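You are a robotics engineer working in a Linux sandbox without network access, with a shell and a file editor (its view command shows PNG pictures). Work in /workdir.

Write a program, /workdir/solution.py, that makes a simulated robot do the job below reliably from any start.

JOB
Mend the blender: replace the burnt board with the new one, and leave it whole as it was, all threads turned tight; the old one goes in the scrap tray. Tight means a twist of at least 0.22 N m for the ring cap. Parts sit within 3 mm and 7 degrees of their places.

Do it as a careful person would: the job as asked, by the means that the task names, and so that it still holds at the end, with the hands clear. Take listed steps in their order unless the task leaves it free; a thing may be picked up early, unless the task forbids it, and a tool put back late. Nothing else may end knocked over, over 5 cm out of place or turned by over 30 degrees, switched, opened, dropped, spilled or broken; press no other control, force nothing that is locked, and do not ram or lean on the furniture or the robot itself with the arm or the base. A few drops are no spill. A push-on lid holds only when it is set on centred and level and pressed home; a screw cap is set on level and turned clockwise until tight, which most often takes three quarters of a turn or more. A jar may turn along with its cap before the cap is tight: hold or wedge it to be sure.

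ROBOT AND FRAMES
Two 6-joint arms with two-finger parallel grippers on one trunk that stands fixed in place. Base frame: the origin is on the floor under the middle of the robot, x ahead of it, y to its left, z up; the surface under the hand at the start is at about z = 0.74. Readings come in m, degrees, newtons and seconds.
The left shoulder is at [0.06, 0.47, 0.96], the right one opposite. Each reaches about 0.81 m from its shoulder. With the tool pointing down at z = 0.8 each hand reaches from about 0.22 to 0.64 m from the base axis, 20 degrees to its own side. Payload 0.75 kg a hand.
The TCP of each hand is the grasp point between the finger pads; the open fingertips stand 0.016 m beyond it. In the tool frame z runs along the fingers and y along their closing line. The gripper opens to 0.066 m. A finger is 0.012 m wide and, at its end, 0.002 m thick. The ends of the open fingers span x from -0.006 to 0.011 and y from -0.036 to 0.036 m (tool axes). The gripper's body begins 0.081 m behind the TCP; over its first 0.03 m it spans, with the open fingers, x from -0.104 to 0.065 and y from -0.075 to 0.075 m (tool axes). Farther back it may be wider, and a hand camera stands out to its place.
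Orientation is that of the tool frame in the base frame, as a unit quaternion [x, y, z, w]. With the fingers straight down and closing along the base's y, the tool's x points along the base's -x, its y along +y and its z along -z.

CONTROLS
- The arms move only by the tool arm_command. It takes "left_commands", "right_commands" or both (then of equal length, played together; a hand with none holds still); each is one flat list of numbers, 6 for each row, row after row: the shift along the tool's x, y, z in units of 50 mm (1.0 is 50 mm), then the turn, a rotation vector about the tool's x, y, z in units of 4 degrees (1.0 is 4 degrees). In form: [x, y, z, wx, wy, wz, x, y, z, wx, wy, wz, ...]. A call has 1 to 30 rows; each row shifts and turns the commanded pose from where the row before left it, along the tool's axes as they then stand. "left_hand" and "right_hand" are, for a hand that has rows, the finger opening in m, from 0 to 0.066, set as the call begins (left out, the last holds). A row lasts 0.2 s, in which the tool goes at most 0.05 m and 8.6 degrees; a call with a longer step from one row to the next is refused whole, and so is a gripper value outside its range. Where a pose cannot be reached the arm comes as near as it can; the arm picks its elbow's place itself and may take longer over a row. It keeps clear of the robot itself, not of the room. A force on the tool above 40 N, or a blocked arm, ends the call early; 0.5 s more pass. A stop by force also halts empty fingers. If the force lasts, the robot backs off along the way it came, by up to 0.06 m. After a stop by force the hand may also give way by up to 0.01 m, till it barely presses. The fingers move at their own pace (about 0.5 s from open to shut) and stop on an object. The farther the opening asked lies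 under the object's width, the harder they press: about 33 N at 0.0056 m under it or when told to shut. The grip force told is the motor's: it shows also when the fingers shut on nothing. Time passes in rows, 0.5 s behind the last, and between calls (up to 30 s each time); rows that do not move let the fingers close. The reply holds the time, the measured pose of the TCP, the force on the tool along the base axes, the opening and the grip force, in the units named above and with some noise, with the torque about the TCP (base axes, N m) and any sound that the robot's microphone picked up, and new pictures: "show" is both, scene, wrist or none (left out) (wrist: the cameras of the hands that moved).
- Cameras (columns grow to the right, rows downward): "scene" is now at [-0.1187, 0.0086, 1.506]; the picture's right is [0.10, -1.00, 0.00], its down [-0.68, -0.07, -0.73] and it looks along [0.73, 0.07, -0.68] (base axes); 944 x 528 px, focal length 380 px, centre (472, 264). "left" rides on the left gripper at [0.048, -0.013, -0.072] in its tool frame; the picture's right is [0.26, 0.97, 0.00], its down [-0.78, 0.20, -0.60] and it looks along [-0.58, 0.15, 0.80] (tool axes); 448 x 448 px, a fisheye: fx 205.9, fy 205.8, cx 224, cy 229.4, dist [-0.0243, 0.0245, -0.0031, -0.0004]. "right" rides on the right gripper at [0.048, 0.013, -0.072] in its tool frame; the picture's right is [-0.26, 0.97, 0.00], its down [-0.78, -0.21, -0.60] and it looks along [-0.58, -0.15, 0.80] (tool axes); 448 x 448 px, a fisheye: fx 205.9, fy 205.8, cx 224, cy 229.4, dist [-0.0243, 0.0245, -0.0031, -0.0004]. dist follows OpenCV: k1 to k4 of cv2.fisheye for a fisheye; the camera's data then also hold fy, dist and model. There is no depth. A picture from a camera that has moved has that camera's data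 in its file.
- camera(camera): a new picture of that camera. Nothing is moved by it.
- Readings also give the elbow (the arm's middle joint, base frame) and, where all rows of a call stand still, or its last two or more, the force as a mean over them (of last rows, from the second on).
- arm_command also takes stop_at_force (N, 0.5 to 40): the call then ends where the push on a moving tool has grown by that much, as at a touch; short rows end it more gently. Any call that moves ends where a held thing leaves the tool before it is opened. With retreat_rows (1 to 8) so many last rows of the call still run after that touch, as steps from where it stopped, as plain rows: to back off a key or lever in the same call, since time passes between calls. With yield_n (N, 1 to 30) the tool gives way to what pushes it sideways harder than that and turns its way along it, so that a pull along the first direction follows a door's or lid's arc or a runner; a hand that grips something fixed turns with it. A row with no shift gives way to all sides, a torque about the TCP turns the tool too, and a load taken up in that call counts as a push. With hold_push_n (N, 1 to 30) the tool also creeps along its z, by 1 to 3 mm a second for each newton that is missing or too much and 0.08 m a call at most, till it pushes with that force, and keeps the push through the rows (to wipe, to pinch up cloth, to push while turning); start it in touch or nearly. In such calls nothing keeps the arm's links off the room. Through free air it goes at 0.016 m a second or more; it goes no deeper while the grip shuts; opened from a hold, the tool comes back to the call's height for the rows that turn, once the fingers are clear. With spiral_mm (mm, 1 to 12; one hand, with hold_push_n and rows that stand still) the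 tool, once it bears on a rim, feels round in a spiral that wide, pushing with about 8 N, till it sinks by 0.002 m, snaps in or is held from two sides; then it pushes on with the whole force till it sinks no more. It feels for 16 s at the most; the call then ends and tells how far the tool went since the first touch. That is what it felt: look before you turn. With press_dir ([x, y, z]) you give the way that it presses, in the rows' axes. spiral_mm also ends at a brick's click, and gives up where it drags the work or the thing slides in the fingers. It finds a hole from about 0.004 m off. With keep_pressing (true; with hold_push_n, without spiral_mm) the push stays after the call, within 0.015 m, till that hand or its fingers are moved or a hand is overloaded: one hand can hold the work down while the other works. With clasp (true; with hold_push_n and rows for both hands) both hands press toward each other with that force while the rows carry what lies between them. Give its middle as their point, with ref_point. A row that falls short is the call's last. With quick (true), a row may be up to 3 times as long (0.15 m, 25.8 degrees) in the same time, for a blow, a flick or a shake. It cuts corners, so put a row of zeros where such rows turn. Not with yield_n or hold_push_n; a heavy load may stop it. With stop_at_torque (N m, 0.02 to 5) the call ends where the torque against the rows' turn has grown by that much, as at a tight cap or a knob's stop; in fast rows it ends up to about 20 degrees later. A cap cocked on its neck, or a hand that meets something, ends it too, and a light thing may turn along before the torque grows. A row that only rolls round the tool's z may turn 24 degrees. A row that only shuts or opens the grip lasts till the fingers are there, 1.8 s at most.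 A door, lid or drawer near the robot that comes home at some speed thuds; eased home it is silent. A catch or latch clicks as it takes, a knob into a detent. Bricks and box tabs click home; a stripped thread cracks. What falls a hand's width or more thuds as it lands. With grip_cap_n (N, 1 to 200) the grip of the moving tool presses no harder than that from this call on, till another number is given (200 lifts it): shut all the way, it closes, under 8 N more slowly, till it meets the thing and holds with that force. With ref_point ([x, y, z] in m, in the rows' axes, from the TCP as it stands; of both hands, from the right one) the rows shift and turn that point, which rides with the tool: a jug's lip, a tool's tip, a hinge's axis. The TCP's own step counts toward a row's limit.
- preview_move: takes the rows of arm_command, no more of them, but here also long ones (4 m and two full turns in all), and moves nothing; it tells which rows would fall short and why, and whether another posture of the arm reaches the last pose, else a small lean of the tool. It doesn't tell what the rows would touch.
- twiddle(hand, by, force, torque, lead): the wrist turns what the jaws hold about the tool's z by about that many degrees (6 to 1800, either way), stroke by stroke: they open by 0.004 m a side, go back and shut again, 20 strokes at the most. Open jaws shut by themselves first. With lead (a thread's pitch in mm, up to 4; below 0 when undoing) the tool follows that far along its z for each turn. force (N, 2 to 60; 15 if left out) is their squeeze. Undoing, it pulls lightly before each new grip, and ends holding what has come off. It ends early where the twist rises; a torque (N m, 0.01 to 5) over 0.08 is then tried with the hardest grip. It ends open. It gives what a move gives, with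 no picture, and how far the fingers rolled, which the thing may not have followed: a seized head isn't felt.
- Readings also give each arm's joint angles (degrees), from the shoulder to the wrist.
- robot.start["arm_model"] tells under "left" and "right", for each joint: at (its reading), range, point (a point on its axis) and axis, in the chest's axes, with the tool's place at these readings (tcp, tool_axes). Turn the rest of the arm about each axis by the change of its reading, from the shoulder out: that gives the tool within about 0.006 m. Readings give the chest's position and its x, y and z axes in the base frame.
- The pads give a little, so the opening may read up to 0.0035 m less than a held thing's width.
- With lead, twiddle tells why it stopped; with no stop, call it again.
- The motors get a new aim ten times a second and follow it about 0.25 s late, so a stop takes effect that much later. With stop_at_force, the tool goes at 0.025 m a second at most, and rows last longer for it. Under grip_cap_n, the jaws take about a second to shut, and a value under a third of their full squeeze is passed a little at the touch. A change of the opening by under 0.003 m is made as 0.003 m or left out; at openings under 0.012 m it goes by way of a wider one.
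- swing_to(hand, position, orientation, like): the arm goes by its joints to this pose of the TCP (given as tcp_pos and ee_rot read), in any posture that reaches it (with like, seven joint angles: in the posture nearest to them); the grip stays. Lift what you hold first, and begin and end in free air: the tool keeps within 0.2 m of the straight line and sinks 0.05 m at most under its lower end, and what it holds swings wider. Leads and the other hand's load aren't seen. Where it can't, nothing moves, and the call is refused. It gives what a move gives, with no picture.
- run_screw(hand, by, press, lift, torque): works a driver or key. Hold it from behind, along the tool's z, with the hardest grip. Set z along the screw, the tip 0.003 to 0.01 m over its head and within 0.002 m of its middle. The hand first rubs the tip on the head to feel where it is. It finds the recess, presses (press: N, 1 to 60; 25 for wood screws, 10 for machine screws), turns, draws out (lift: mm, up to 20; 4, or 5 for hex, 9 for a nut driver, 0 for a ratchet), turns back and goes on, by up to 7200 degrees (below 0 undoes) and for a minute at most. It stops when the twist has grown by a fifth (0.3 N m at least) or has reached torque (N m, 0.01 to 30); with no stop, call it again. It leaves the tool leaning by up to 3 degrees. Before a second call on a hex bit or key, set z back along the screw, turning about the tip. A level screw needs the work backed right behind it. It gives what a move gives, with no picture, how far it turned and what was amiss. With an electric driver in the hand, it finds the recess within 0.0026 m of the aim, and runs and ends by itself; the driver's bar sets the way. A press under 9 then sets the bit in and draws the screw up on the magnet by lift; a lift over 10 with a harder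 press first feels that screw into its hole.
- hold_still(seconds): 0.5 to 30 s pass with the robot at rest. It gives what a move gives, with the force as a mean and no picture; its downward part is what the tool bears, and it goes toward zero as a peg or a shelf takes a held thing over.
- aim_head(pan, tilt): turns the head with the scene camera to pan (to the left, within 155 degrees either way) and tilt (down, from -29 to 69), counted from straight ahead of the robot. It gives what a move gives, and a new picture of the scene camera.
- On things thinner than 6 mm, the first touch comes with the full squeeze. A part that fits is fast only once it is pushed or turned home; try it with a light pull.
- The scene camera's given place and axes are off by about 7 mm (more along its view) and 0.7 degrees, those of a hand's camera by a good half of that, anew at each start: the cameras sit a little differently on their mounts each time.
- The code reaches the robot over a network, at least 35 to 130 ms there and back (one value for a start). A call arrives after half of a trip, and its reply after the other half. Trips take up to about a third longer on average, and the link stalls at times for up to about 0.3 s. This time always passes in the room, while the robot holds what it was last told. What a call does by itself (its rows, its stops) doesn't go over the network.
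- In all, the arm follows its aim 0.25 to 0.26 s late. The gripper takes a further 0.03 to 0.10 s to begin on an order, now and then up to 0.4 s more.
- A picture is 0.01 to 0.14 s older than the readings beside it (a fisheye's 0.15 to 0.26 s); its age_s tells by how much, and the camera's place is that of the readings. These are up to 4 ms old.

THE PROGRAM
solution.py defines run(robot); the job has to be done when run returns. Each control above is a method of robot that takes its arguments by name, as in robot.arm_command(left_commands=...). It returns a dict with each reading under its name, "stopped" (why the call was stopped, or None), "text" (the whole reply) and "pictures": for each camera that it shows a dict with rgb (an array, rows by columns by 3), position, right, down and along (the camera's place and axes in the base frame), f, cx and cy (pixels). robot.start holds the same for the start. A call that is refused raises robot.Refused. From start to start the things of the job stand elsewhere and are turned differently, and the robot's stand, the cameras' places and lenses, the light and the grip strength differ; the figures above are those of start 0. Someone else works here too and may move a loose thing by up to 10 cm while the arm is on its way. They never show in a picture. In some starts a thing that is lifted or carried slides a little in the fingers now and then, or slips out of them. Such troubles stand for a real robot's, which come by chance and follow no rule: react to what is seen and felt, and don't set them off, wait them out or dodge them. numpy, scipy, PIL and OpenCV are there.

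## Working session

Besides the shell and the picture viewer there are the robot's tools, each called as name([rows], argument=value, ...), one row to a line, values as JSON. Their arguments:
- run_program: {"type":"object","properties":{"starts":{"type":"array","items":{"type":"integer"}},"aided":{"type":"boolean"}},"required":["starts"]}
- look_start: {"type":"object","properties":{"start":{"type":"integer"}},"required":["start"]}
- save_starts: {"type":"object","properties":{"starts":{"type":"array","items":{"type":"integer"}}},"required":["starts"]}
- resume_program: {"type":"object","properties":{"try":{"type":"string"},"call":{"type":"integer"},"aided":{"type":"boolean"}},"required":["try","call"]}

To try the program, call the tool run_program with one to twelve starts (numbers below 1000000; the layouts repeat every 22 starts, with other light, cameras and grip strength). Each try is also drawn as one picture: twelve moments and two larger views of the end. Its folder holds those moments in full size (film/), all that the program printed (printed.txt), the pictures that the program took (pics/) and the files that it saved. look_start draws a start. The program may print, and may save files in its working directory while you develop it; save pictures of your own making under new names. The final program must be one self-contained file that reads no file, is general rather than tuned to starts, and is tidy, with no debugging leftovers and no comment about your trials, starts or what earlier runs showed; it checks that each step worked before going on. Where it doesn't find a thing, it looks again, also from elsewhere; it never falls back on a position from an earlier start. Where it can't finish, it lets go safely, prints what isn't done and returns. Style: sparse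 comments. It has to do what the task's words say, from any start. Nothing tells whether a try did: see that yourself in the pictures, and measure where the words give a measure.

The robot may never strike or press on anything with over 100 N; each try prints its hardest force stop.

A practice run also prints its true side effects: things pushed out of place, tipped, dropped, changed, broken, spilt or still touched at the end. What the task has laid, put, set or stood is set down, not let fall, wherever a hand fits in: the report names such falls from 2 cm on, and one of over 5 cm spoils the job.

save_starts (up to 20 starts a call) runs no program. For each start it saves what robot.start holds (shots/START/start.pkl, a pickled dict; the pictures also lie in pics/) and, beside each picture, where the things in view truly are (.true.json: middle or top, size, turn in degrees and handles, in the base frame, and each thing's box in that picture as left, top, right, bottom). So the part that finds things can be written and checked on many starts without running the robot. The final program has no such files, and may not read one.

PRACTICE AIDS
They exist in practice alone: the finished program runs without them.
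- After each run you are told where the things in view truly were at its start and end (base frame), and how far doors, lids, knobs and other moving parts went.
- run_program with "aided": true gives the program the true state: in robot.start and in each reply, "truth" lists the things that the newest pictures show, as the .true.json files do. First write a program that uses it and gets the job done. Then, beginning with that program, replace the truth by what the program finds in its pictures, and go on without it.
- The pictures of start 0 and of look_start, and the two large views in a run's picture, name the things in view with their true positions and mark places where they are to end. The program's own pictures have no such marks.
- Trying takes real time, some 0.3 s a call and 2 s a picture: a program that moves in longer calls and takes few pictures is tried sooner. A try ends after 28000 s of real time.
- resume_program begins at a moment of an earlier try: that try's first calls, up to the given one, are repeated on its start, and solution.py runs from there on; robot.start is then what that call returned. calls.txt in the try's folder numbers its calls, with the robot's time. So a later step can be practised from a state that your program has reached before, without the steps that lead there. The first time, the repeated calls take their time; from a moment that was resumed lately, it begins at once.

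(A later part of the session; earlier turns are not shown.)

```bash
cd /workdir && ls && wc -l src/*.py
```

```text
dev
pics
runs
shots
solution.py
src
start0
   98 src/10_geom.py
  330 src/20_arm.py
  173 src/30_sight.py
  228 src/35_things.py
   89 src/40_calib.py
  269 src/50_bench.py
  592 src/60_job.py
 1779 total
```

```bash
cd /workdir && cat src/60_job.py
```

```text
PITCH, THREAD, FIRM = 0.00125, 0.004, 0.42
TIP = EX * 0.026
STROKE = LOW, HIGH = -60, 60


def shell_stayed(p, before, after):
    """Whether the wall under a lifted part is seen to have stayed behind rather than to have followed the hand."""
    facing = about(EZ, bearing(p - before.camera()[0]))
    wall = np.array([circle(0.025, -depth, LIGHT, 120)[45:76, :3] for depth in np.arange(0.013, 0.06, 0.002)])
    wall = wall @ facing.T + p
    was = before.sample(before.project(wall))
    stayed, followed = [abs(after.sample(shot.project(wall)) - was).mean() for shot in (after, before)]
    log('pull', stayed, followed)
    return followed > 0.8 * stayed


def spindle_stayed(p, before, after):
    """Whether the brass spindle has gone from the hole of the lifted ring cap."""
    hole = before.project(p + lattice(*[np.linspace(-0.005, 0.005, 21)] * 2, [0.004]))[None]
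    was, now = [np.percentile(shot.sample(hole) @ GOLD, 95) for shot in (before, after)]
    log('pull', was, now)
    return now < 0.6 * was + 5


class Job(Bench):
    """The steps of the repair. Each can be begun anew after a mishap."""

    def __init__(self, robot):
        super().__init__(robot)
        self.burnt.seated, self.holding, self.seats = True, False, {}
        self.facing = self.wound = 0

    def can_take(self, arm, thing, p, R, grasp):
        pose = hand(p, R, grasp)
        return self.fits(arm, [pose, raised(pose, 0.045)], thing.opening(grasp), self.obstacles(thing))

    def grasps(self, arm, thing, p, R, **ways):
        return (grasp for grasp in thing.grasps(R, **ways) if self.can_take(arm, thing, p, R, grasp))

    def laying(self, arm, thing, grasp, taker, useful):
        """A place and turn in which a hand can lay a thing down so that it is of use to the hand that takes it next."""
        near = self.nest.p + ([-0.1, 0.3, 0] if arm is taker is self.left else [-0.08, -0.14, 0])
        for spot in self.spots(near, 0.06, thing)[:60]:
            yaws = np.arange(0, 360, 20)
            for yaw in yaws[abs(wrap(yaws - self.left.outward(spot) + 90)).argsort()]:
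                p, R = thing.lying(spot, yaw, grasp)
                farther = p + heading(taker.outward(p)) * 0.014
                if self.can_take(arm, thing, p, R, grasp) and useful(p, R) and useful(farther, R):
                    return p, R
        return None

    def in_block(self, yaw):
        """The pose of a board that stands in the block with its bare back toward the yaw, counted from the block's."""
        return self.block.p + EZ * 0.014, self.block.R @ about(EZ, yaw) @ UPRIGHT

    def in_slot(self):
        return self.body.p + self.body.R @ [-0.006, 0, 0.026], self.body.R @ UPRIGHT

    def entering(self):
        """The pose of the held board in the slot, a little aslant if the arm falls short of the upright one."""
        p, R = self.in_slot()
        for axes in [R @ about(EY, -tilt) for tilt in range(8)]:
            pose = p + (R - axes) @ TIP, axes
            if self.left.reaches(raised(hand(*pose, self.board.grasp), 0.025)):
                return pose
        raise Trouble("the slot is out of reach")

    def standing_plan(self, p, R):
        """A slanting grasp on the lying new board that serves to stand it in the block, and the way it then faces."""
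        for grasp in self.grasps(self.left, self.board, p, R, leans=(39, 34, 29), rolls=[180], skews=[0], sides=[0]):
            for yaw in (180, 0):
                poses = [raised(hand(*self.in_block(yaw), grasp), height) for height in (0, 0.03)]
                if self.fits(self.left, poses, 0.046, self.obstacles(self.board)):
                    return grasp, yaw
        return None

    def scrapping_plan(self, p, R):
        """A grasp on the lying burnt board with which the right hand can lay it in the tray, and its pose there."""
        right, burnt, tray = self.right, self.burnt, self.tray
        for grasp in self.grasps(right, burnt, p, R, skews=[0]):
            for yaw in np.arange(0, 360, 15):
                place = raised(burnt.lying(tray.p, right.outward(tray.p) + yaw, grasp), 0.004)
                if self.can_take(right, burnt, *place, grasp):
                    return grasp, place
        return None

    def top_grasp(self, p, R):
        """The easiest grasp from above on the standing board with which it goes into the blender."""
        options = []
        for roll, lean in product((180, 0), range(-15, 25, 3)):
            grasp = np.array([-0.019, 0, -0.001]), UPRIGHT.T @ leaning(0, lean, roll)
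            poses = [raised(hand(*place, grasp), height) for place in ((p, R), self.in_slot()) for height in (0, 0.025)]
            if self.left.reaches(*poses[:2]) and self.left.reaches(*poses[2:]):
                options.append((abs(lean) / 2 - roll - self.left.ease(*poses), grasp))
        return min(options, key=lambda option: option[0])[1] if options else None

    def round_grasp(self, p, depth, height, turns=()):
        """A grasp to lift and turn a round part with the left arm: upright, but leaning to keep the elbow bent."""
        left, other, options = self.left, self.right.bulk(), []
        moves = [(0, 0), (height, 0), *product([THREAD], turns)]
        for lean, swing in product(range(0, 44, 4), (0, -25, -50) if self.holding else [0]):
            grasp = -EZ * depth, leaning(swing, lean)
            poses = [hand(p + EZ * rise, self.radial(p, angle), grasp) for rise, angle in moves]
            if self.fits(left, poses, 0.056, other, 0.002):
                options.append((lean - swing / 10 - left.ease(*poses), grasp))
        if not options:
            raise Trouble("the blender is out of the left arm's reach")
        return min(options, key=lambda option: option[0])[1]

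    def radial(self, p, turned=0):
        return about(EZ, self.left.outward(p) + turned)

    def seat(self, thing, place, tip, rim, aim=None, lenience=0.0):
        """Lowers a thing into its seat, whose rim is that far above; where it bears on the rim, tries beside."""
        arm, axes = thing.arm, thing.grasp[1]
        for k in range(12):
            p, R = place()
            pose = hand(p + heading(137.5 * k) * 0.0006 * k**0.5, R, thing.grasp)
            arm.settle(*raised(pose, rim + 0.006), 0.0015, thing.in_tool(tip))
            height = arm.lower(*pose, -0.008, thing.in_tool(tip), guided=rim)
            if height < 0.6 * min(rim, 0.013) + k * lenience:
                return
            arm.line(*raised(pose, rim + 0.012), 0.004)
            shot = self.check_hold(thing)
            if norm(rotvec(axes.T @ thing.grasp[1])) > 0.22:
                raise Trouble(f"the {thing.name} has turned in the fingers")
            if aim:
                aim.p = aim.p + EZ * np.clip(height - rim, 0, 0.006) / 2
                self.glance(shot, aim)
        raise Trouble(f"the {thing.name} does not go into its place")

    def lay(self, thing, useful=lambda p, R: True):
        """Puts a held thing down near the hand that holds it."""
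        place = self.laying(thing.arm, thing, thing.grasp, thing.arm, useful)
        if not place:
            raise Trouble(f"there is no room for the {thing.name}")
        self.put(thing, *place)

    def move_over(self, thing, taker, plan):
        """Lays a thing, with whichever hand gets at it, where there is a plan for it."""
        for arm in self.arms:
            if next(self.grasps(arm, thing, thing.p, thing.R), None):
                if arm is not thing.seen_by:
                    self.find(thing, arm)
                for grasp in self.grasps(arm, thing, thing.p, thing.R):
                    place = self.laying(arm, thing, grasp, taker, plan)
                    if place:
                        self.take(arm, thing, grasp)
                        self.lift(thing, EZ * 0.03)
                        self.put(thing, *place)
                        return self.find(thing, taker)
        raise Trouble(f"neither hand can get at the {thing.name}")

    def take_up(self, thing, arm, plan):
        """Picks a thing up by a plan, moving it first if there is none; returns the rest of the plan."""
        for _ in range(5):
            if not plan(thing.p, thing.R):
                self.move_over(thing, arm, plan)
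            elif arm is not thing.seen_by:
                self.find(thing, arm)
            else:
                grasp, rest = plan(thing.p, thing.R)
                self.take(arm, thing, grasp)
                self.lift(thing, EZ * 0.04)
                return rest
        raise Trouble(f"the {thing.name} does not lie well")

    def fetch(self, part, grasp):
        """Picks a round part up from the table; one that has fallen over is first set up, by quarter turns."""
        left = self.left

        def plan(p, R):
            if not attitude(R[:, 2]):
                return self.can_take(left, part, p, R, grasp) and (grasp, True)
            tipping = self.grasps(left, part, p, R, leans=[54 if attitude(R[:, 2]) == 90 else 48], rolls=[180])
            return next(zip(tipping, [False]), None)

        for _ in range(5):
            if self.take_up(part, left, plan):
                return
            self.lay(part, plan)
            self.find(part)
        raise Trouble(f"the {part.name} cannot be set upright")

    def stand_board(self):
        """Stands the new board in the block, contacts down, so that it can be taken from above."""
        board, left = self.board, self.left
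        if board.seated:
            return
        self.find(self.block, left)
        self.find(board)
        self.facing = self.take_up(board, left, self.standing_plan)
        place = partial(self.in_block, self.facing)
        self.travel(left, raised(hand(*place(), board.grasp), 0.041))
        for height in (0.036, 0.025):
            left.settle(*raised(hand(*place(), board.grasp), height), 0.003)
            self.glance(self.check_hold(board), self.block)
        self.seat(board, place, TIP, 0.0115, self.block)
        self.let_go(board, *place())

    def holding_pose(self, foot):
        """Where the right hand grips the blender from the side, as deep, low and level as it reaches."""
        right, azimuth = self.right, self.right.outward(foot)
        for short, height, lean in product((-0.005, -0.001, 0.003, 0.005), (0.075, 0.09, 0.108), (90, 86, 82)):
            R = leaning(azimuth, lean)
            p = foot + EZ * height - R @ PAD - heading(azimuth) * short
            q = right.solve(p, R)
            if q is not None and q[1] < LIMITS[1, 1] - 0.01 and q[4] < -0.18:
                return p, R
        return None

    def hold_body(self):
        """The right hand holds the body down in its nest, if it reaches that far."""
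        right, foot, azimuth = self.right, self.nest.p, self.right.outward(self.nest.p)
        back, outline = -heading(azimuth), np.vstack([NEST, placed(SEAM, 0, self.nest.R.T @ about(EZ, azimuth))])
        pose = self.holding_pose(foot + back * 0.012)
        if not pose:
            return
        self.travel(right, (pose[0] + back * 0.058, pose[1]))
        right.grip(OPEN)
        right.settle(pose[0] + back * 0.043, pose[1], 0.002)
        guesses = product(foot + np.vstack([np.eye(3), -np.eye(3)]) * 0.006, [self.nest.R])
        spread = [0.006, 0.006, 0.004, 0.3, 0.3, 2]
        support, seen, _ = best_fit(outline, [right.look()], guesses, spread, reaches=(10, 6, 3, 2, 2))
        pose = self.holding_pose(seen if support > 0.35 else foot) or pose
        right.settle(pose[0] + back * 0.025, pose[1], 0.0015)
        right.line(*pose, 0.005)
        right.relax()
        self.holding = 0.052 < right.grip(0) < 0.06
        right.relax()
        if not self.holding:
            self.release_body()

    def release_body(self):
        self.right.grip(OPEN)
        self.holding = False
        self.right.withdraw()
        self.retire(self.right)

    def sight(self, part):
        """Finds a round part and tells whether it is on the blender; the first time, notes how it sits there."""
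        self.find(part)
        part.seated = part.p[2] > BODY_TOP
        if not attitude(part.R[:, 2]):
            part.R = level(part.R) if part is self.shell and part in self.seats else self.radial(part.p)
        self.seats.setdefault(part, (part.p, part.R))
        return part.seated

    def place_on(self, part, below):
        """The pose that a part had on the blender, over the axis of the one below it."""
        p, R = self.seats[part]
        return at_height(below.p, p[2]), R

    def sits(self, part, below, margin):
        """Whether a part is seen squarely on the one below it, and no higher than it was."""
        seated, off = self.sight(part), part.p - self.place_on(part, below)[0]
        log('sits', part.name, mm(off))
        return seated and off[2] < margin and norm(off[:2]) < 0.0035

    def pull_off(self, part, stayed, aside=0.0):
        """Lifts a part a little and, if the blender stays behind, right off; tells whether it came."""
        left = self.left
        before, (p, R), left.heard = left.look(), left.pose(), ""
        for shift in (aside, aside + EZ * 0.015, EZ * 0.015):
            short = -left.line(p + shift, R, 0.002)[2]
        if "pop" not in left.heard and (short > 0.006 or not stayed(part.p, before, left.look())):
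            left.line(p, R, 0.003)
            return False
        self.lift(part, EZ * 0.021)
        return True

    def park(self, part):
        for spot in self.spots(self.nest.p + [0.01, 0.4, 0], 0.075):
            p = at_height(spot, part.rest)
            pose = hand(p, self.radial(p), part.grasp)
            if self.fits(self.left, [pose, raised(pose, 0.06)], OPEN, self.surroundings(self.left), 0.01):
                return self.put(part, p, self.radial(p))
        raise Trouble(f"there is no room for the {part.name}")

    def remove_knob(self):
        """Pulls the knob off; a body that is not held is wedged in its nest by a push to the side."""
        knob = self.knob
        if self.sight(knob):
            self.retire(self.left)
            self.hold_body()
            self.take(self.left, knob, self.round_grasp(knob.p, knob.depth, 0.04))
            if not self.pull_off(knob, shell_stayed, knob.R[:, 1] * (0 if self.holding else 0.017)):
                raise Trouble("the knob does not come off")
            self.park(knob)
            self.release_body()

    def wind(self, grasp, start, end):
        """Turns the hand about the ring cap's axis."""
        angles = spaced(start, end, 6)[1:]
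        self.left.track(self.left.plan([hand(self.ring.p, self.radial(self.ring.p, a), grasp) for a in angles]))

    def regrip(self, grasp, start, end):
        left, ring = self.left, self.ring
        left.relax()
        left.grip(OPEN)
        self.wind(grasp, start, end)
        left.resync()
        left.settle(*hand(ring.p, self.radial(ring.p, end), grasp), 0.0015)
        left.relax()
        left.grip(0)
        if not ring.gripped():
            raise Trouble("the fingers have lost the ring cap")

    def ring_grasp(self):
        return self.round_grasp(self.seats[self.ring][0], self.ring.depth, 0.04, STROKE)

    def remove_ring(self):
        ring = self.ring
        if not self.sight(ring):
            return
        grasp, at = self.ring_grasp(), 0
        self.take(self.left, ring, grasp)
        risen, top = ring.p[2] - self.seats[ring][0][2], self.seats[ring][0][2] + THREAD
        undone = 360 * max(risen - 0.001, 0) / PITCH
        while undone < 2500:
            self.wind(grasp, at, HIGH)
            ring.p, undone = at_height(ring.p, min(ring.p[2] + PITCH * (HIGH - at) / 360, top)), undone + HIGH - at
            at = 0 if undone > 1250 and at else LOW
            self.regrip(grasp, HIGH, at)
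            if at == 0:
                ring.attach(self.left)
                if self.pull_off(ring, spindle_stayed):
                    return self.park(ring)
                self.regrip(grasp, 0, 0)
        raise Trouble("the ring cap does not come off")

    def take_shell(self):
        shell = self.shell
        grasp = self.round_grasp(self.seats[shell][0], shell.depth, 0.115)
        if not shell.seated:
            return self.fetch(shell, grasp)
        self.take(self.left, shell, grasp)
        self.lift(shell, EZ * 0.012, 0.002)
        self.lift(shell, EZ * 0.1)

    def remove_shell(self):
        if self.sight(self.shell):
            self.take_shell()
            self.park(self.shell)

    def remove_burnt(self):
        """Draws the burnt board out of its slot and lays it down for the right hand."""
        burnt, body, left = self.burnt, self.body, self.left
        if not burnt.seated:
            return
        self.find(body, left)
        burnt.p, burnt.R = self.seats[burnt] = self.in_slot()
        grasp = np.array([-0.014, 0, -0.002]), UPRIGHT.T @ leaning(0, 55)
        place = self.laying(left, burnt, grasp, self.right, self.scrapping_plan)
        if not place:
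            raise Trouble("there is no room to hand the burnt board over")
        self.take(left, burnt, grasp, body)
        self.lift(burnt, EZ * 0.02, 0.003)
        self.lift(burnt, body.R @ [-0.04, 0, 0.01])
        self.put(burnt, *place)

    def scrapped(self):
        return (abs((self.burnt.p - self.tray.p) @ self.tray.R)[:2] < [0.05, 0.07]).all()

    def scrap_burnt(self):
        burnt, tray, right = self.burnt, self.tray, self.right
        self.find(tray, right)
        self.find(burnt)
        if not self.scrapped():
            self.put(burnt, *self.take_up(burnt, right, self.scrapping_plan), tray)
            self.find(burnt, right)
        if not self.scrapped():
            raise Trouble("the burnt board is not in the tray")

    def find_standing_board(self):
        self.find(self.block, self.left)
        self.facing += 180 * (self.in_block(self.facing)[1][:, 2] @ self.board.R[:, 2] < 0)
        self.board.p, self.board.R = self.seats[self.board] = self.in_block(self.facing)

    def draw_block(self):
        """Draws the block, by the board in it, just near enough for a grasp from above."""
        board, block, left = self.board, self.block, self.left
        toward = unit((SHOULDER["left"] - board.p) * FLAT)
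        need = next(by for by in np.arange(0, 0.2, 0.004) if self.top_grasp(board.p + toward * by, board.R))
        way = toward * (need + 0.009)
        self.take(left, board, board.grasp, block)
        left.line(left.pose()[0] + way + EZ * 0.002, left.pose()[1], 0.003)
        block.p = block.p + way
        self.let_go(board, *self.in_block(self.facing))
        self.find_standing_board()

    def fit_board(self):
        board, body, left = self.board, self.body, self.left
        self.stand_board()
        self.find(body, left)
        self.find_standing_board()
        if not self.top_grasp(board.p, board.R):
            self.draw_block()
        grasp = self.top_grasp(board.p, board.R)
        if not grasp:
            raise Trouble("the board block is too far away")
        self.take(left, board, grasp, self.block)
        self.lift(board, EZ * 0.035, 0.004)
        self.check_hold(board)
        p, R = raised(hand(*self.entering(), board.grasp), 0.025)
        self.travel(left, (p + body.R @ [-0.045, 0, 0.008], R))
        left.line(p - body.R[:, 0] * 0.006, R, 0.008)
        self.glance(self.check_hold(board), body)
        self.seat(board, self.entering, TIP, 0.0135, body)
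        self.let_go(board, *self.in_slot())
        if board.greenness([left.look()], 0) < 0.2:
            board.p, board.seated = at_height(board.p, board.rest), False
            raise Trouble("the new board is not in the slot")

    def bring(self, part, p, R, height):
        self.travel(self.left, raised(hand(p, R, part.grasp), height))
        self.left.settle(*raised(hand(p, R, part.grasp), height - 0.005), 0.002)
        self.check_hold(part)

    def set_shell(self):
        shell, foot = self.shell, -EZ * self.shell.height
        p, R = self.place_on(shell, self.body)
        self.take_shell()
        self.bring(shell, p, R, 0.113)
        if self.left.lower(*hand(p, R, shell.grasp), 0.022, shell.in_tool(foot), 0.007) > 0.03:
            raise Trouble("the shell does not go over the board")
        self.check_hold(shell)
        self.seat(shell, lambda: (p, R), foot, 0.006, lenience=0.001)
        self.let_go(shell, p, R)

    def feel(self, p, start, end):
        """Turns the held shell by small steps; returns the angle at which it resists, if it does."""
        sense = np.sign(end - start)
        for angle in np.arange(start, end, 3 * sense):
            self.left.line(*hand(p, self.radial(p, angle), self.shell.grasp))
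            if -sense * self.left.twist() > 0.3:
                return angle
        return None

    def finds_key(self):
        """Turns the shell under a light push; if the body's key stops it both ways, leaves it midway."""
        shell, left = self.shell, self.left
        if not self.sight(shell):
            raise Trouble("the shell is not on the blender")
        shell.R, p = self.radial(shell.p, HIGH / 2), self.place_on(shell, self.body)[0] - EZ * 0.002
        self.take(left, shell, self.round_grasp(p, shell.depth, 0.04, STROKE))
        one = self.feel(p, HIGH / 2, LOW)
        other = None if one is None else self.feel(p, one, one + 36)
        if other is not None:
            left.line(*hand(p, self.radial(p, one + 0.57 * (other - one)), shell.grasp))
        self.let_go(shell, p, shell.R)
        return other is not None

    def fit_shell(self):
        if not self.sits(self.shell, self.body, 0.003):
            self.set_shell()
        if not (any(self.finds_key() for _ in range(6)) and self.sits(self.shell, self.body, 0.003)):
            raise Trouble("the shell does not sit right")

    def set_ring(self):
        ring = self.ring
        p, R = raised(self.place_on(ring, self.shell), THREAD)
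        self.fetch(ring, self.ring_grasp())
        self.bring(ring, p, R, 0.038)
        self.seat(ring, lambda: (p, R), -EZ * 0.012, 0.018)
        self.let_go(ring, p, R)
        self.wound = 0
        if not self.sight(ring):
            raise Trouble("the ring cap is not on the blender")

    def screw(self, grasp, at):
        """Turns the ring cap clockwise until it resists or the stroke ends; returns the angle reached."""
        while True:
            step = min(20 if self.wound < 900 else 4, at - LOW)
            self.wind(grasp, at, at - step)
            at, self.wound = at - step, self.wound + step
            if at == LOW or self.left.twist() > FIRM:
                return at

    def tighten(self):
        """Screws the ring cap down until it resists in two grips running; tells whether it came to that."""
        ring, left, grasp, start, resisted = self.ring, self.left, self.ring_grasp(), 0, False
        self.take(left, ring, grasp)
        for _ in range(18):
            end = self.screw(grasp, start)
            if tight := resisted and end > start - 25:
                # Ease the body off the nest's key.
                left.relax()
                self.wind(grasp, end + 3, end + 5)
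                break
            ring.p = at_height(ring.p, max(ring.p[2] - PITCH * (start - end) / 360, self.seats[ring][0][2]))
            self.regrip(grasp, end, HIGH)
            start, resisted = HIGH, end > LOW
        self.let_go(ring, ring.p, ring.R)
        return tight

    def fit_ring(self):
        ring = self.ring
        if not self.sight(ring):
            self.set_ring()
        if not self.tighten():
            # It looks the same either way up, but its thread takes only one way.
            self.remove_ring()
            ring.p, ring.R = ring.resting(ring.p, ring.R @ OVERTURNED)
            raise Trouble("the ring cap does not get tight")
        if not self.sits(ring, self.shell, 0.0025):
            self.remove_ring()
            raise Trouble("the ring cap does not go all the way down")

    def set_knob(self):
        knob = self.knob
        p, R = self.place_on(knob, self.ring)
        self.fetch(knob, self.round_grasp(p, knob.depth, 0.04))
        self.bring(knob, p, R, 0.033)
        self.seat(knob, lambda: (p, R), -EZ * 0.013, 0.009)
        self.let_go(knob, p, R)
        if not self.sight(knob):
            raise Trouble("the knob is not on the blender")

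    def press_knob(self):
        """Presses the knob with the fingertips until it snaps home."""
        knob, left = self.knob, self.left
        p, R = self.place_on(knob, knob)
        aim, axes = pose = hand(p, R, self.round_grasp(p, -0.005, 0.04))
        self.travel(left, raised(pose, 0.03))
        left.grip(0.012)
        left.settle(*raised(pose, 0.012), 0.002)
        for _ in range(9):
            if "snap" not in left.heard and left.read("wrist_force")[2] < 30:
                left.line(aim, axes, 0.002)
                aim = aim - EZ * 0.003 - 0.6 * FLAT * left.error(*pose)
        left.withdraw()

    def fit_knob(self):
        knob, left = self.knob, self.left
        left.heard = ""
        if not self.sight(knob):
            self.set_knob()
        if "snap" not in left.heard:
            self.press_knob()
        if not self.sits(knob, self.ring, 0.0025 if "snap" in left.heard else 0.0008):
            raise Trouble("the knob does not snap home")

    def rest(self):
        self.retire(*self.arms)

    def recover(self):
        """Gets both hands empty and into free air."""
        for arm in self.arms:
            thing = self.held(arm)
            if thing and not thing.seated and not thing.gripped():
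                thing.follow()
                # What is lost right over its seat is looked for there first.
                thing.seated = thing in self.seats and norm((thing.p - self.seats[thing][0])[:2]) < 0.02
                thing.p = self.seats[thing][0] if thing.seated else at_height(thing.p, thing.rest)
            if thing and (thing.seated or not thing.gripped()):
                thing.arm = None
            if not self.held(arm):
                arm.loosen()
            arm.withdraw()
        self.holding = False
        for thing in filter(None, map(self.held, self.arms)):
            self.lay(thing)

    def leave(self):
        self.recover()
        self.rest()

    def persist(self, step):
        """Tries a step several times; tells whether it was done."""
        for attempt in range(7):
            try:
                if attempt:
                    self.recover()
                step()
                return True
            except Exception as trouble:
                print(f"{step.__name__}: {trouble}")
                log(traceback.format_exc())
        return False

    def steps(self):
        return [self.survey, self.stand_board, self.remove_knob, self.remove_ring, self.remove_shell, self.remove_burnt,
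                self.scrap_burnt, self.fit_board, self.fit_shell, self.fit_ring, self.fit_knob, self.rest]


def run(robot):
    job = Job(robot)
    undone = list(dropwhile(job.persist, job.steps()))
    if undone:
        job.persist(job.leave)
        print("Not done:", ", ".join(step.__name__.replace("_", " ") for step in undone))
```

```bash
cd /workdir && cat src/50_bench.py
```

```text
def tour(arm, number):
    """Varied poses that look down on the arm's side of the table from above all things."""
    for k in range(14 * number, 14 * number + 14):
        a, b, c, d, e = (k * np.sqrt([2, 3, 5, 7, 11]) + 0.5) % 1
        azimuth = HANDED[arm.side] * (55 * a - 5)
        sight = leaning(azimuth + 360 * c, 28 * d)[:, 2]
        R = about(sight, 240 * e - 120) @ turn(np.cross(-EZ, sight)) @ leaning(azimuth, 20 * b - 15)
        yield at_height(SHOULDER[arm.side] + heading(azimuth) * (0.3 + 0.25 * b), 1.05 + 0.04 * d), R


def raised(pose, height):
    return pose[0] + EZ * height, pose[1]


CELL = 0.01
CELLS = lattice(0.1 + CELL * np.arange(70), -0.5 + CELL * np.arange(130), [TABLE]).reshape(70, 130, 3)
CEILING = lattice(np.arange(0.25, 0.9, 0.03), np.arange(-0.6, 0.7, 0.03), [0.98], [0])
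# The robot's own platform overhangs the table: its lower front edge, and its bulk counted from there.
LEDGE = edge(-EY * 0.3, EY * 0.3, PALE, 40)
PLATFORM = np.vstack([lattice([-0.005], np.arange(-0.6, 0.61, 0.015), (0.78, 0.795, 0.81, 0.825), [0.012]),
                      lattice((-0.03, -0.06, -0.09), np.arange(-0.6, 0.61, 0.03), [0.815], [0.025])])


def bare_table(shots, near):
    """The cells that most pictures show in the colour that the table has around the given place."""
    uv = [shot.project(CELLS) for shot in shots]
    shown = np.array([shot.shows(u) for shot, u in zip(shots, uv)])
    hue = np.diff(np.log([shot.sample(u, cv2.blur(shot.image, (3, 3))) + 5 for shot, u in zip(shots, uv)]), axis=-1)
    usual = np.median(hue[shown & (norm((CELLS - near)[..., :2]) < 0.25)], axis=0)
    return (shown & (norm(hue - usual) < 0.22)).sum(0) >= np.maximum(3, 0.4 * shown.sum(0))


class Bench:
    """The two arms and what is known of the things; looking, picking up and putting down."""

    def __init__(self, robot):
        readings = dict(robot.start)
        self.left, self.right = self.arms = [Arm(robot, readings, side) for side in ("left", "right")]
        nest = np.vstack([box(0.067, 0.075, (-0.008, 0)), box(0.067, 0.107, (-0.02, -0.019))])
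        body = np.vstack([drum(0.028, (-0.1, 0)), box(0.006, 0.036, (0, 0.011)) - EX * 0.006,
                          box(0.005, 0.005, (0, 0.09))])
        self.nest = Thing("blender", whole_blender, nest, NEST_TOP, 180, np.vstack([NEST, CROWN]))
        self.body = Thing("open body", open_body, body, BODY_TOP, 360, BODY)
        self.knob = Part("knob", KNOB, PALE, 0.0188, 0.0188, 0.013, 0.004, chrome=True)
        self.ring = Part("ring cap", RING, PALE + LIGHT / 3, 0.0257, 0.0257, 0.012, 0.0035)
        self.shell = Part("shell", SHELL, PALE - LIGHT / 2, 0.0248, 0.028, 0.075, 0.012)
        self.board, self.burnt = Board("new board", GREEN, GOLD), Board("burnt board", -LIGHT, YELLOW)
        self.block = Thing("board block", BLOCK, box(0.044, 0.07, (-0.008, 0)), BLOCK_TOP, 180, BLOCK_EDGES)
        self.tray = Thing("scrap tray", TRAY, TRAY[:, :3] * 0.97, TRAY_TOP, 180)
        self.things = [self.nest, self.body, self.knob, self.ring, self.shell,
                       self.board, self.burnt, self.block, self.tray]
        self.cloud, self.room = CEILING, np.zeros(CELLS.shape[:2])
        self.tours, self.close_ups = dict.fromkeys(self.arms, 0), []

    def home(self, arm):
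        azimuth = -HANDED[arm.side] * 15
        return at_height(SHOULDER[arm.side] + heading(azimuth) * 0.28, 1.08), leaning(azimuth, 0)

    def held(self, arm):
        return next((thing for thing in self.things if thing.arm is arm), None)

    def standing(self, ignored=None):
        return [thing for thing in self.things if thing.p is not None and not thing.arm and thing is not ignored]

    def obstacles(self, ignored=None):
        return np.vstack([self.cloud] + [thing.points() for thing in self.standing(ignored)])

    def surroundings(self, arm):
        return np.vstack([self.obstacles()] + [other.bulk() for other in self.arms if other is not arm])

    def travel(self, arm, pose):
        thing = self.held(arm)
        arm.travel(*pose, self.surroundings(arm), thing and ConvexHull(thing.in_tool(thing.solid)))

    def retire(self, *arms):
        for arm in arms:
            if norm(arm.pose()[0] - self.home(arm)[0]) > 0.025:
                self.travel(arm, self.home(arm))

    def fits(self, arm, poses, width, obstacles, margin=0.0):
        return arm.reaches(*poses) and all(arm.clearance(arm.solve(*pose), obstacles, width) > margin for pose in poses)

    def look_around(self, arm):
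        shots, obstacles = [], np.vstack([self.surroundings(arm), CEILING])
        self.tours[arm] += 1
        for k, pose in enumerate(tour(arm, self.tours[arm] - 1)):
            if self.fits(arm, [pose], OPEN, obstacles, 0.025):
                self.travel(arm, pose)
                arm.grip((OPEN, 0.03)[k % 2])
                shots.append(arm.look())
        self.retire(arm)
        return shots

    def candidates(self, thing, *views):
        """The likeliest places of a thing on the table, apart from those of other things."""
        found = [place for shots, (rough, z, yaws) in product(filter(None, views), thing.looks)
                 for place in search(rough, shots, np.array([0.47, 0.12, z]), (0.3, 0.56), yaws[::2], count=8)]
        places, taken = [], [other.p for other in self.standing(thing) if other is not self.tray]
        if isinstance(thing, Part):
            taken += [point[:3] for other in self.standing(thing) for point in other.points()]
        for _, p, R in sorted(found, key=lambda place: -place[0]):
            if (norm((np.reshape(taken, (-1, 3)) - p) * FLAT) > 0.018).all():
                taken.append(p)
                places.append((p, R if thing.period else level(thing.R)))
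        return places

    def spot_blender(self, shots):
        """The pose of the nest; from afar it looks much the same when turned by a quarter."""
        p, R = self.candidates(self.nest, shots)[0]
        turns = [about(EZ, bearing(R[:, 0]) % 90 - yaw) for yaw in (0, 90)]
        guesses = product(p + lattice(*[(-0.015, 0, 0.015)] * 2, [0]), turns)
        support, p, R = best_fit(self.nest.outline, shots, guesses, [0.008, 0.008, 0.003, 0.3, 0.3, 8])
        if support < 0.35:
            raise Trouble("the blender is not to be seen")
        return p, R

    def survey(self):
        """Calibrates both arms, puts them in one frame, and finds the things and the free table."""
        clouds, views, bare = [], [], False
        for arm in self.arms:
            arm.swing(arm.solve(*self.home(arm)))
        for arm in self.arms:
            shots = self.look_around(arm)
            cloud = calibrate(arm, shots)
            p, R = self.spot_blender(shots)
            if arm is self.left:
                self.nest.p, self.nest.R = at_height(p, NEST_TOP), level(R)
            arm.shift += self.nest.p - p
            clouds.append(cloud + self.nest.p - p)
            views.append(shots)
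            bare = bare | bare_table(shots, self.nest.p)
        self.room = cv2.distanceTransform(np.pad(np.uint8(bare), 1), cv2.DIST_L2, 5)[1:-1, 1:-1] * CELL
        for part, top in ((self.body, BODY_TOP), (self.shell, SHELL_TOP), (self.ring, RING_TOP), (self.knob, KNOB_TOP)):
            part.p, part.R = at_height(self.nest.p, top), self.nest.R
        for thing, seen in ((self.block, views[:1]), (self.tray, views[1:]), (self.board, views)):
            thing.p, thing.R = self.candidates(thing, *seen)[0]
        cloud = np.vstack(clouds)
        cloud = cloud[(cloud[:, 2] > TABLE + 0.025) & (cloud[:, 0] > 0.25)]
        known = np.vstack([thing.points()[:, :3] for thing in self.standing()])
        cloud = cloud[(KDTree(known).query(cloud)[0] > 0.03) & (KDTree(cloud).query(cloud, 5)[0][:, -1] < 0.025)]
        guesses = [(np.array([x, 0.1, 0.776]), np.eye(3)) for x in (0.18, 0.16, 0.2)]
        front = best_fit(LEDGE, views[0], guesses, [0.02, 0, 0.002, 0, 0, 3])[1][0]
        self.cloud = np.vstack([balls(cloud, 0.015), PLATFORM + [front, 0, 0, 0]])

    def vantages(self, arm, thing):
        """Two poses from which the hand camera looks steeply down on a thing from near, and from different sides."""
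        obstacles, azimuth, options = self.surroundings(arm), arm.outward(thing.p), []
        screens = obstacles[norm(obstacles[:, :3] - thing.p) > 0.04]
        ways = product((0.07, 0.11, 0.16, 0.24), (0, 15, 30, 45), (0, 45, -45), (0, 60, -60, 130, -130))
        for back, lean, swing, roll in ways:
            R = leaning(azimuth + swing, lean, roll)
            p = thing.p - R @ [0.005, 0, back]
            sight = p + R @ arm.eye[0] - thing.p
            cost = np.degrees(np.arccos(unit(sight)[2])) + 200 * back + 0.03 * abs(roll - swing) + 0.1 * lean
            options.append((cost, (p, R), sight))
        chosen = []
        for _, pose, sight in sorted(options, key=lambda option: option[0]):
            apart = all(unit(sight) @ unit(other) < 0.92 for _, other in chosen)
            if apart and self.fits(arm, [pose], OPEN, obstacles, 0.015):
                seen = screens[:, :3] - thing.p
                if norm(seen - np.clip(seen @ sight / (sight @ sight), 0, 1)[:, None] * sight).min() > 0.015:
                    chosen.append((pose, sight))
                    if len(chosen) == 2:
                        return [pose for pose, _ in chosen]
        return []

    def inspect(self, arm, thing):
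        """Measures a thing's pose from near; tells whether it is there."""
        self.retire(*[other for other in self.arms if other is not arm])
        self.close_ups = []
        for pose in self.vantages(arm, thing):
            self.travel(arm, pose)
            if not self.close_ups:
                arm.grip(OPEN)
            self.close_ups.append(arm.look())
        return bool(self.close_ups) and thing.measure(self.close_ups)

    def whereabouts(self, thing):
        """Places to look for a thing: where it was, what is seen from there, and what is seen on looking around."""
        yield thing.p, thing.R
        yield from self.candidates(thing, self.close_ups)[:2]
        self.retire(*self.arms)
        yield from self.candidates(thing, *[self.look_around(arm) for arm in self.arms])[:4]

    def find(self, thing, arm=None):
        """Finds a thing and measures its pose with the given arm's camera or else the nearer one's."""
        last = thing.p, thing.R
        for thing.p, thing.R in self.whereabouts(thing):
            leftish = norm(thing.p - SHOULDER["left"]) < norm(thing.p - SHOULDER["right"]) + 0.05
            thing.seen_by = arm or (self.left if leftish else self.right)
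            if self.inspect(thing.seen_by, thing):
                return
        thing.p, thing.R = last
        raise Trouble(f"the {thing.name} is not to be found")

    def glance(self, shot, thing, height=0.0007):
        """Corrects a thing's pose by one picture."""
        if not thing.fit([shot], [(thing.p, thing.R)], [0.002, 0.002, height, 0.4, 0.4, 1.5], 0.33):
            raise Trouble(f"the {thing.name} is not where it was")

    def check_hold(self, thing):
        """Makes sure that a thing is still in the fingers, and measures how it sits there; returns the picture."""
        arm, shot = thing.arm, thing.arm.look()
        if not thing.gripped():
            raise Trouble(f"the {thing.name} has left the fingers")
        thing.centre()
        thing.follow()
        thing.measure_held(shot)
        thing.attach(arm)
        return shot

    def take(self, arm, thing, grasp, aim=None):
        """Comes down on a thing from above and grips it, aiming with the hand camera at it or at what it stands in."""
        aim, (least, most) = aim or thing, thing.span(grasp)
        self.travel(arm, raised(hand(thing.p, thing.R, grasp), 0.04))
        arm.grip(thing.opening(grasp))
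        arm.settle(*raised(hand(thing.p, thing.R, grasp), 0.032), 0.003)
        before = aim.p
        self.glance(arm.look(), aim)
        if aim is not thing:
            thing.p = thing.p + aim.p - before
        pose = hand(thing.p, thing.R, grasp)
        arm.settle(*raised(pose, 0.018), 0.002)
        flat = isinstance(thing, Board) and attitude(thing.R[:, 2]) == 180
        if arm.lower(*pose, -0.002 if flat else 0) > 0.004:
            raise Trouble(f"the fingers do not get down beside the {thing.name}")
        arm.relax()
        width = arm.grip(0)
        if not least - 0.007 < width < most + 0.003:
            thing.seated &= width > 0.005
            raise Trouble(f"the fingers have not got the {thing.name}")
        arm.relax()
        thing.attach(arm)
        thing.width = min(width, least)

    def lift(self, thing, way, step=0.006):
        arm = thing.arm
        arm.clearing = arm.pose()[0] + way, arm.pose()[1]
        arm.line(*arm.clearing, step)
        if not thing.gripped():
            raise Trouble(f"the {thing.name} has left the fingers")
        thing.seated = False

    def let_go(self, thing, p, R, seated=True):
        """Leaves a thing in the given pose."""
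        arm = thing.arm
        thing.p, thing.R, thing.seated, thing.arm = p, R, seated, None
        arm.loosen()
        arm.rise(arm.pose()[0][2] + 0.033)

    def put(self, thing, p, R, into=None):
        """Sets a thing down by touch."""
        arm = thing.arm
        self.travel(arm, raised(hand(p, R, thing.grasp), 0.045))
        shot = self.check_hold(thing)
        if into:
            self.glance(shot, into, 0.002)
        pose = hand(p, R, thing.grasp)
        arm.settle(*raised(pose, 0.016), 0.003)
        if arm.lower(*pose, -0.016) > 0.014:
            raise Trouble(f"the {thing.name} does not get down")
        self.let_go(thing, p, R, False)

    def spots(self, near, room, ignored=None):
        """Free places on the table, the nearest first."""
        cells = CELLS[::3, ::3][self.room[::3, ::3] > 0.055]
        taken = np.vstack([thing.points()[:, :2] for thing in self.standing(ignored)])
        cells = cells[KDTree(taken).query(cells[:, :2])[0] > room]
        return cells[norm((cells - near)[:, :2]).argsort()]
```

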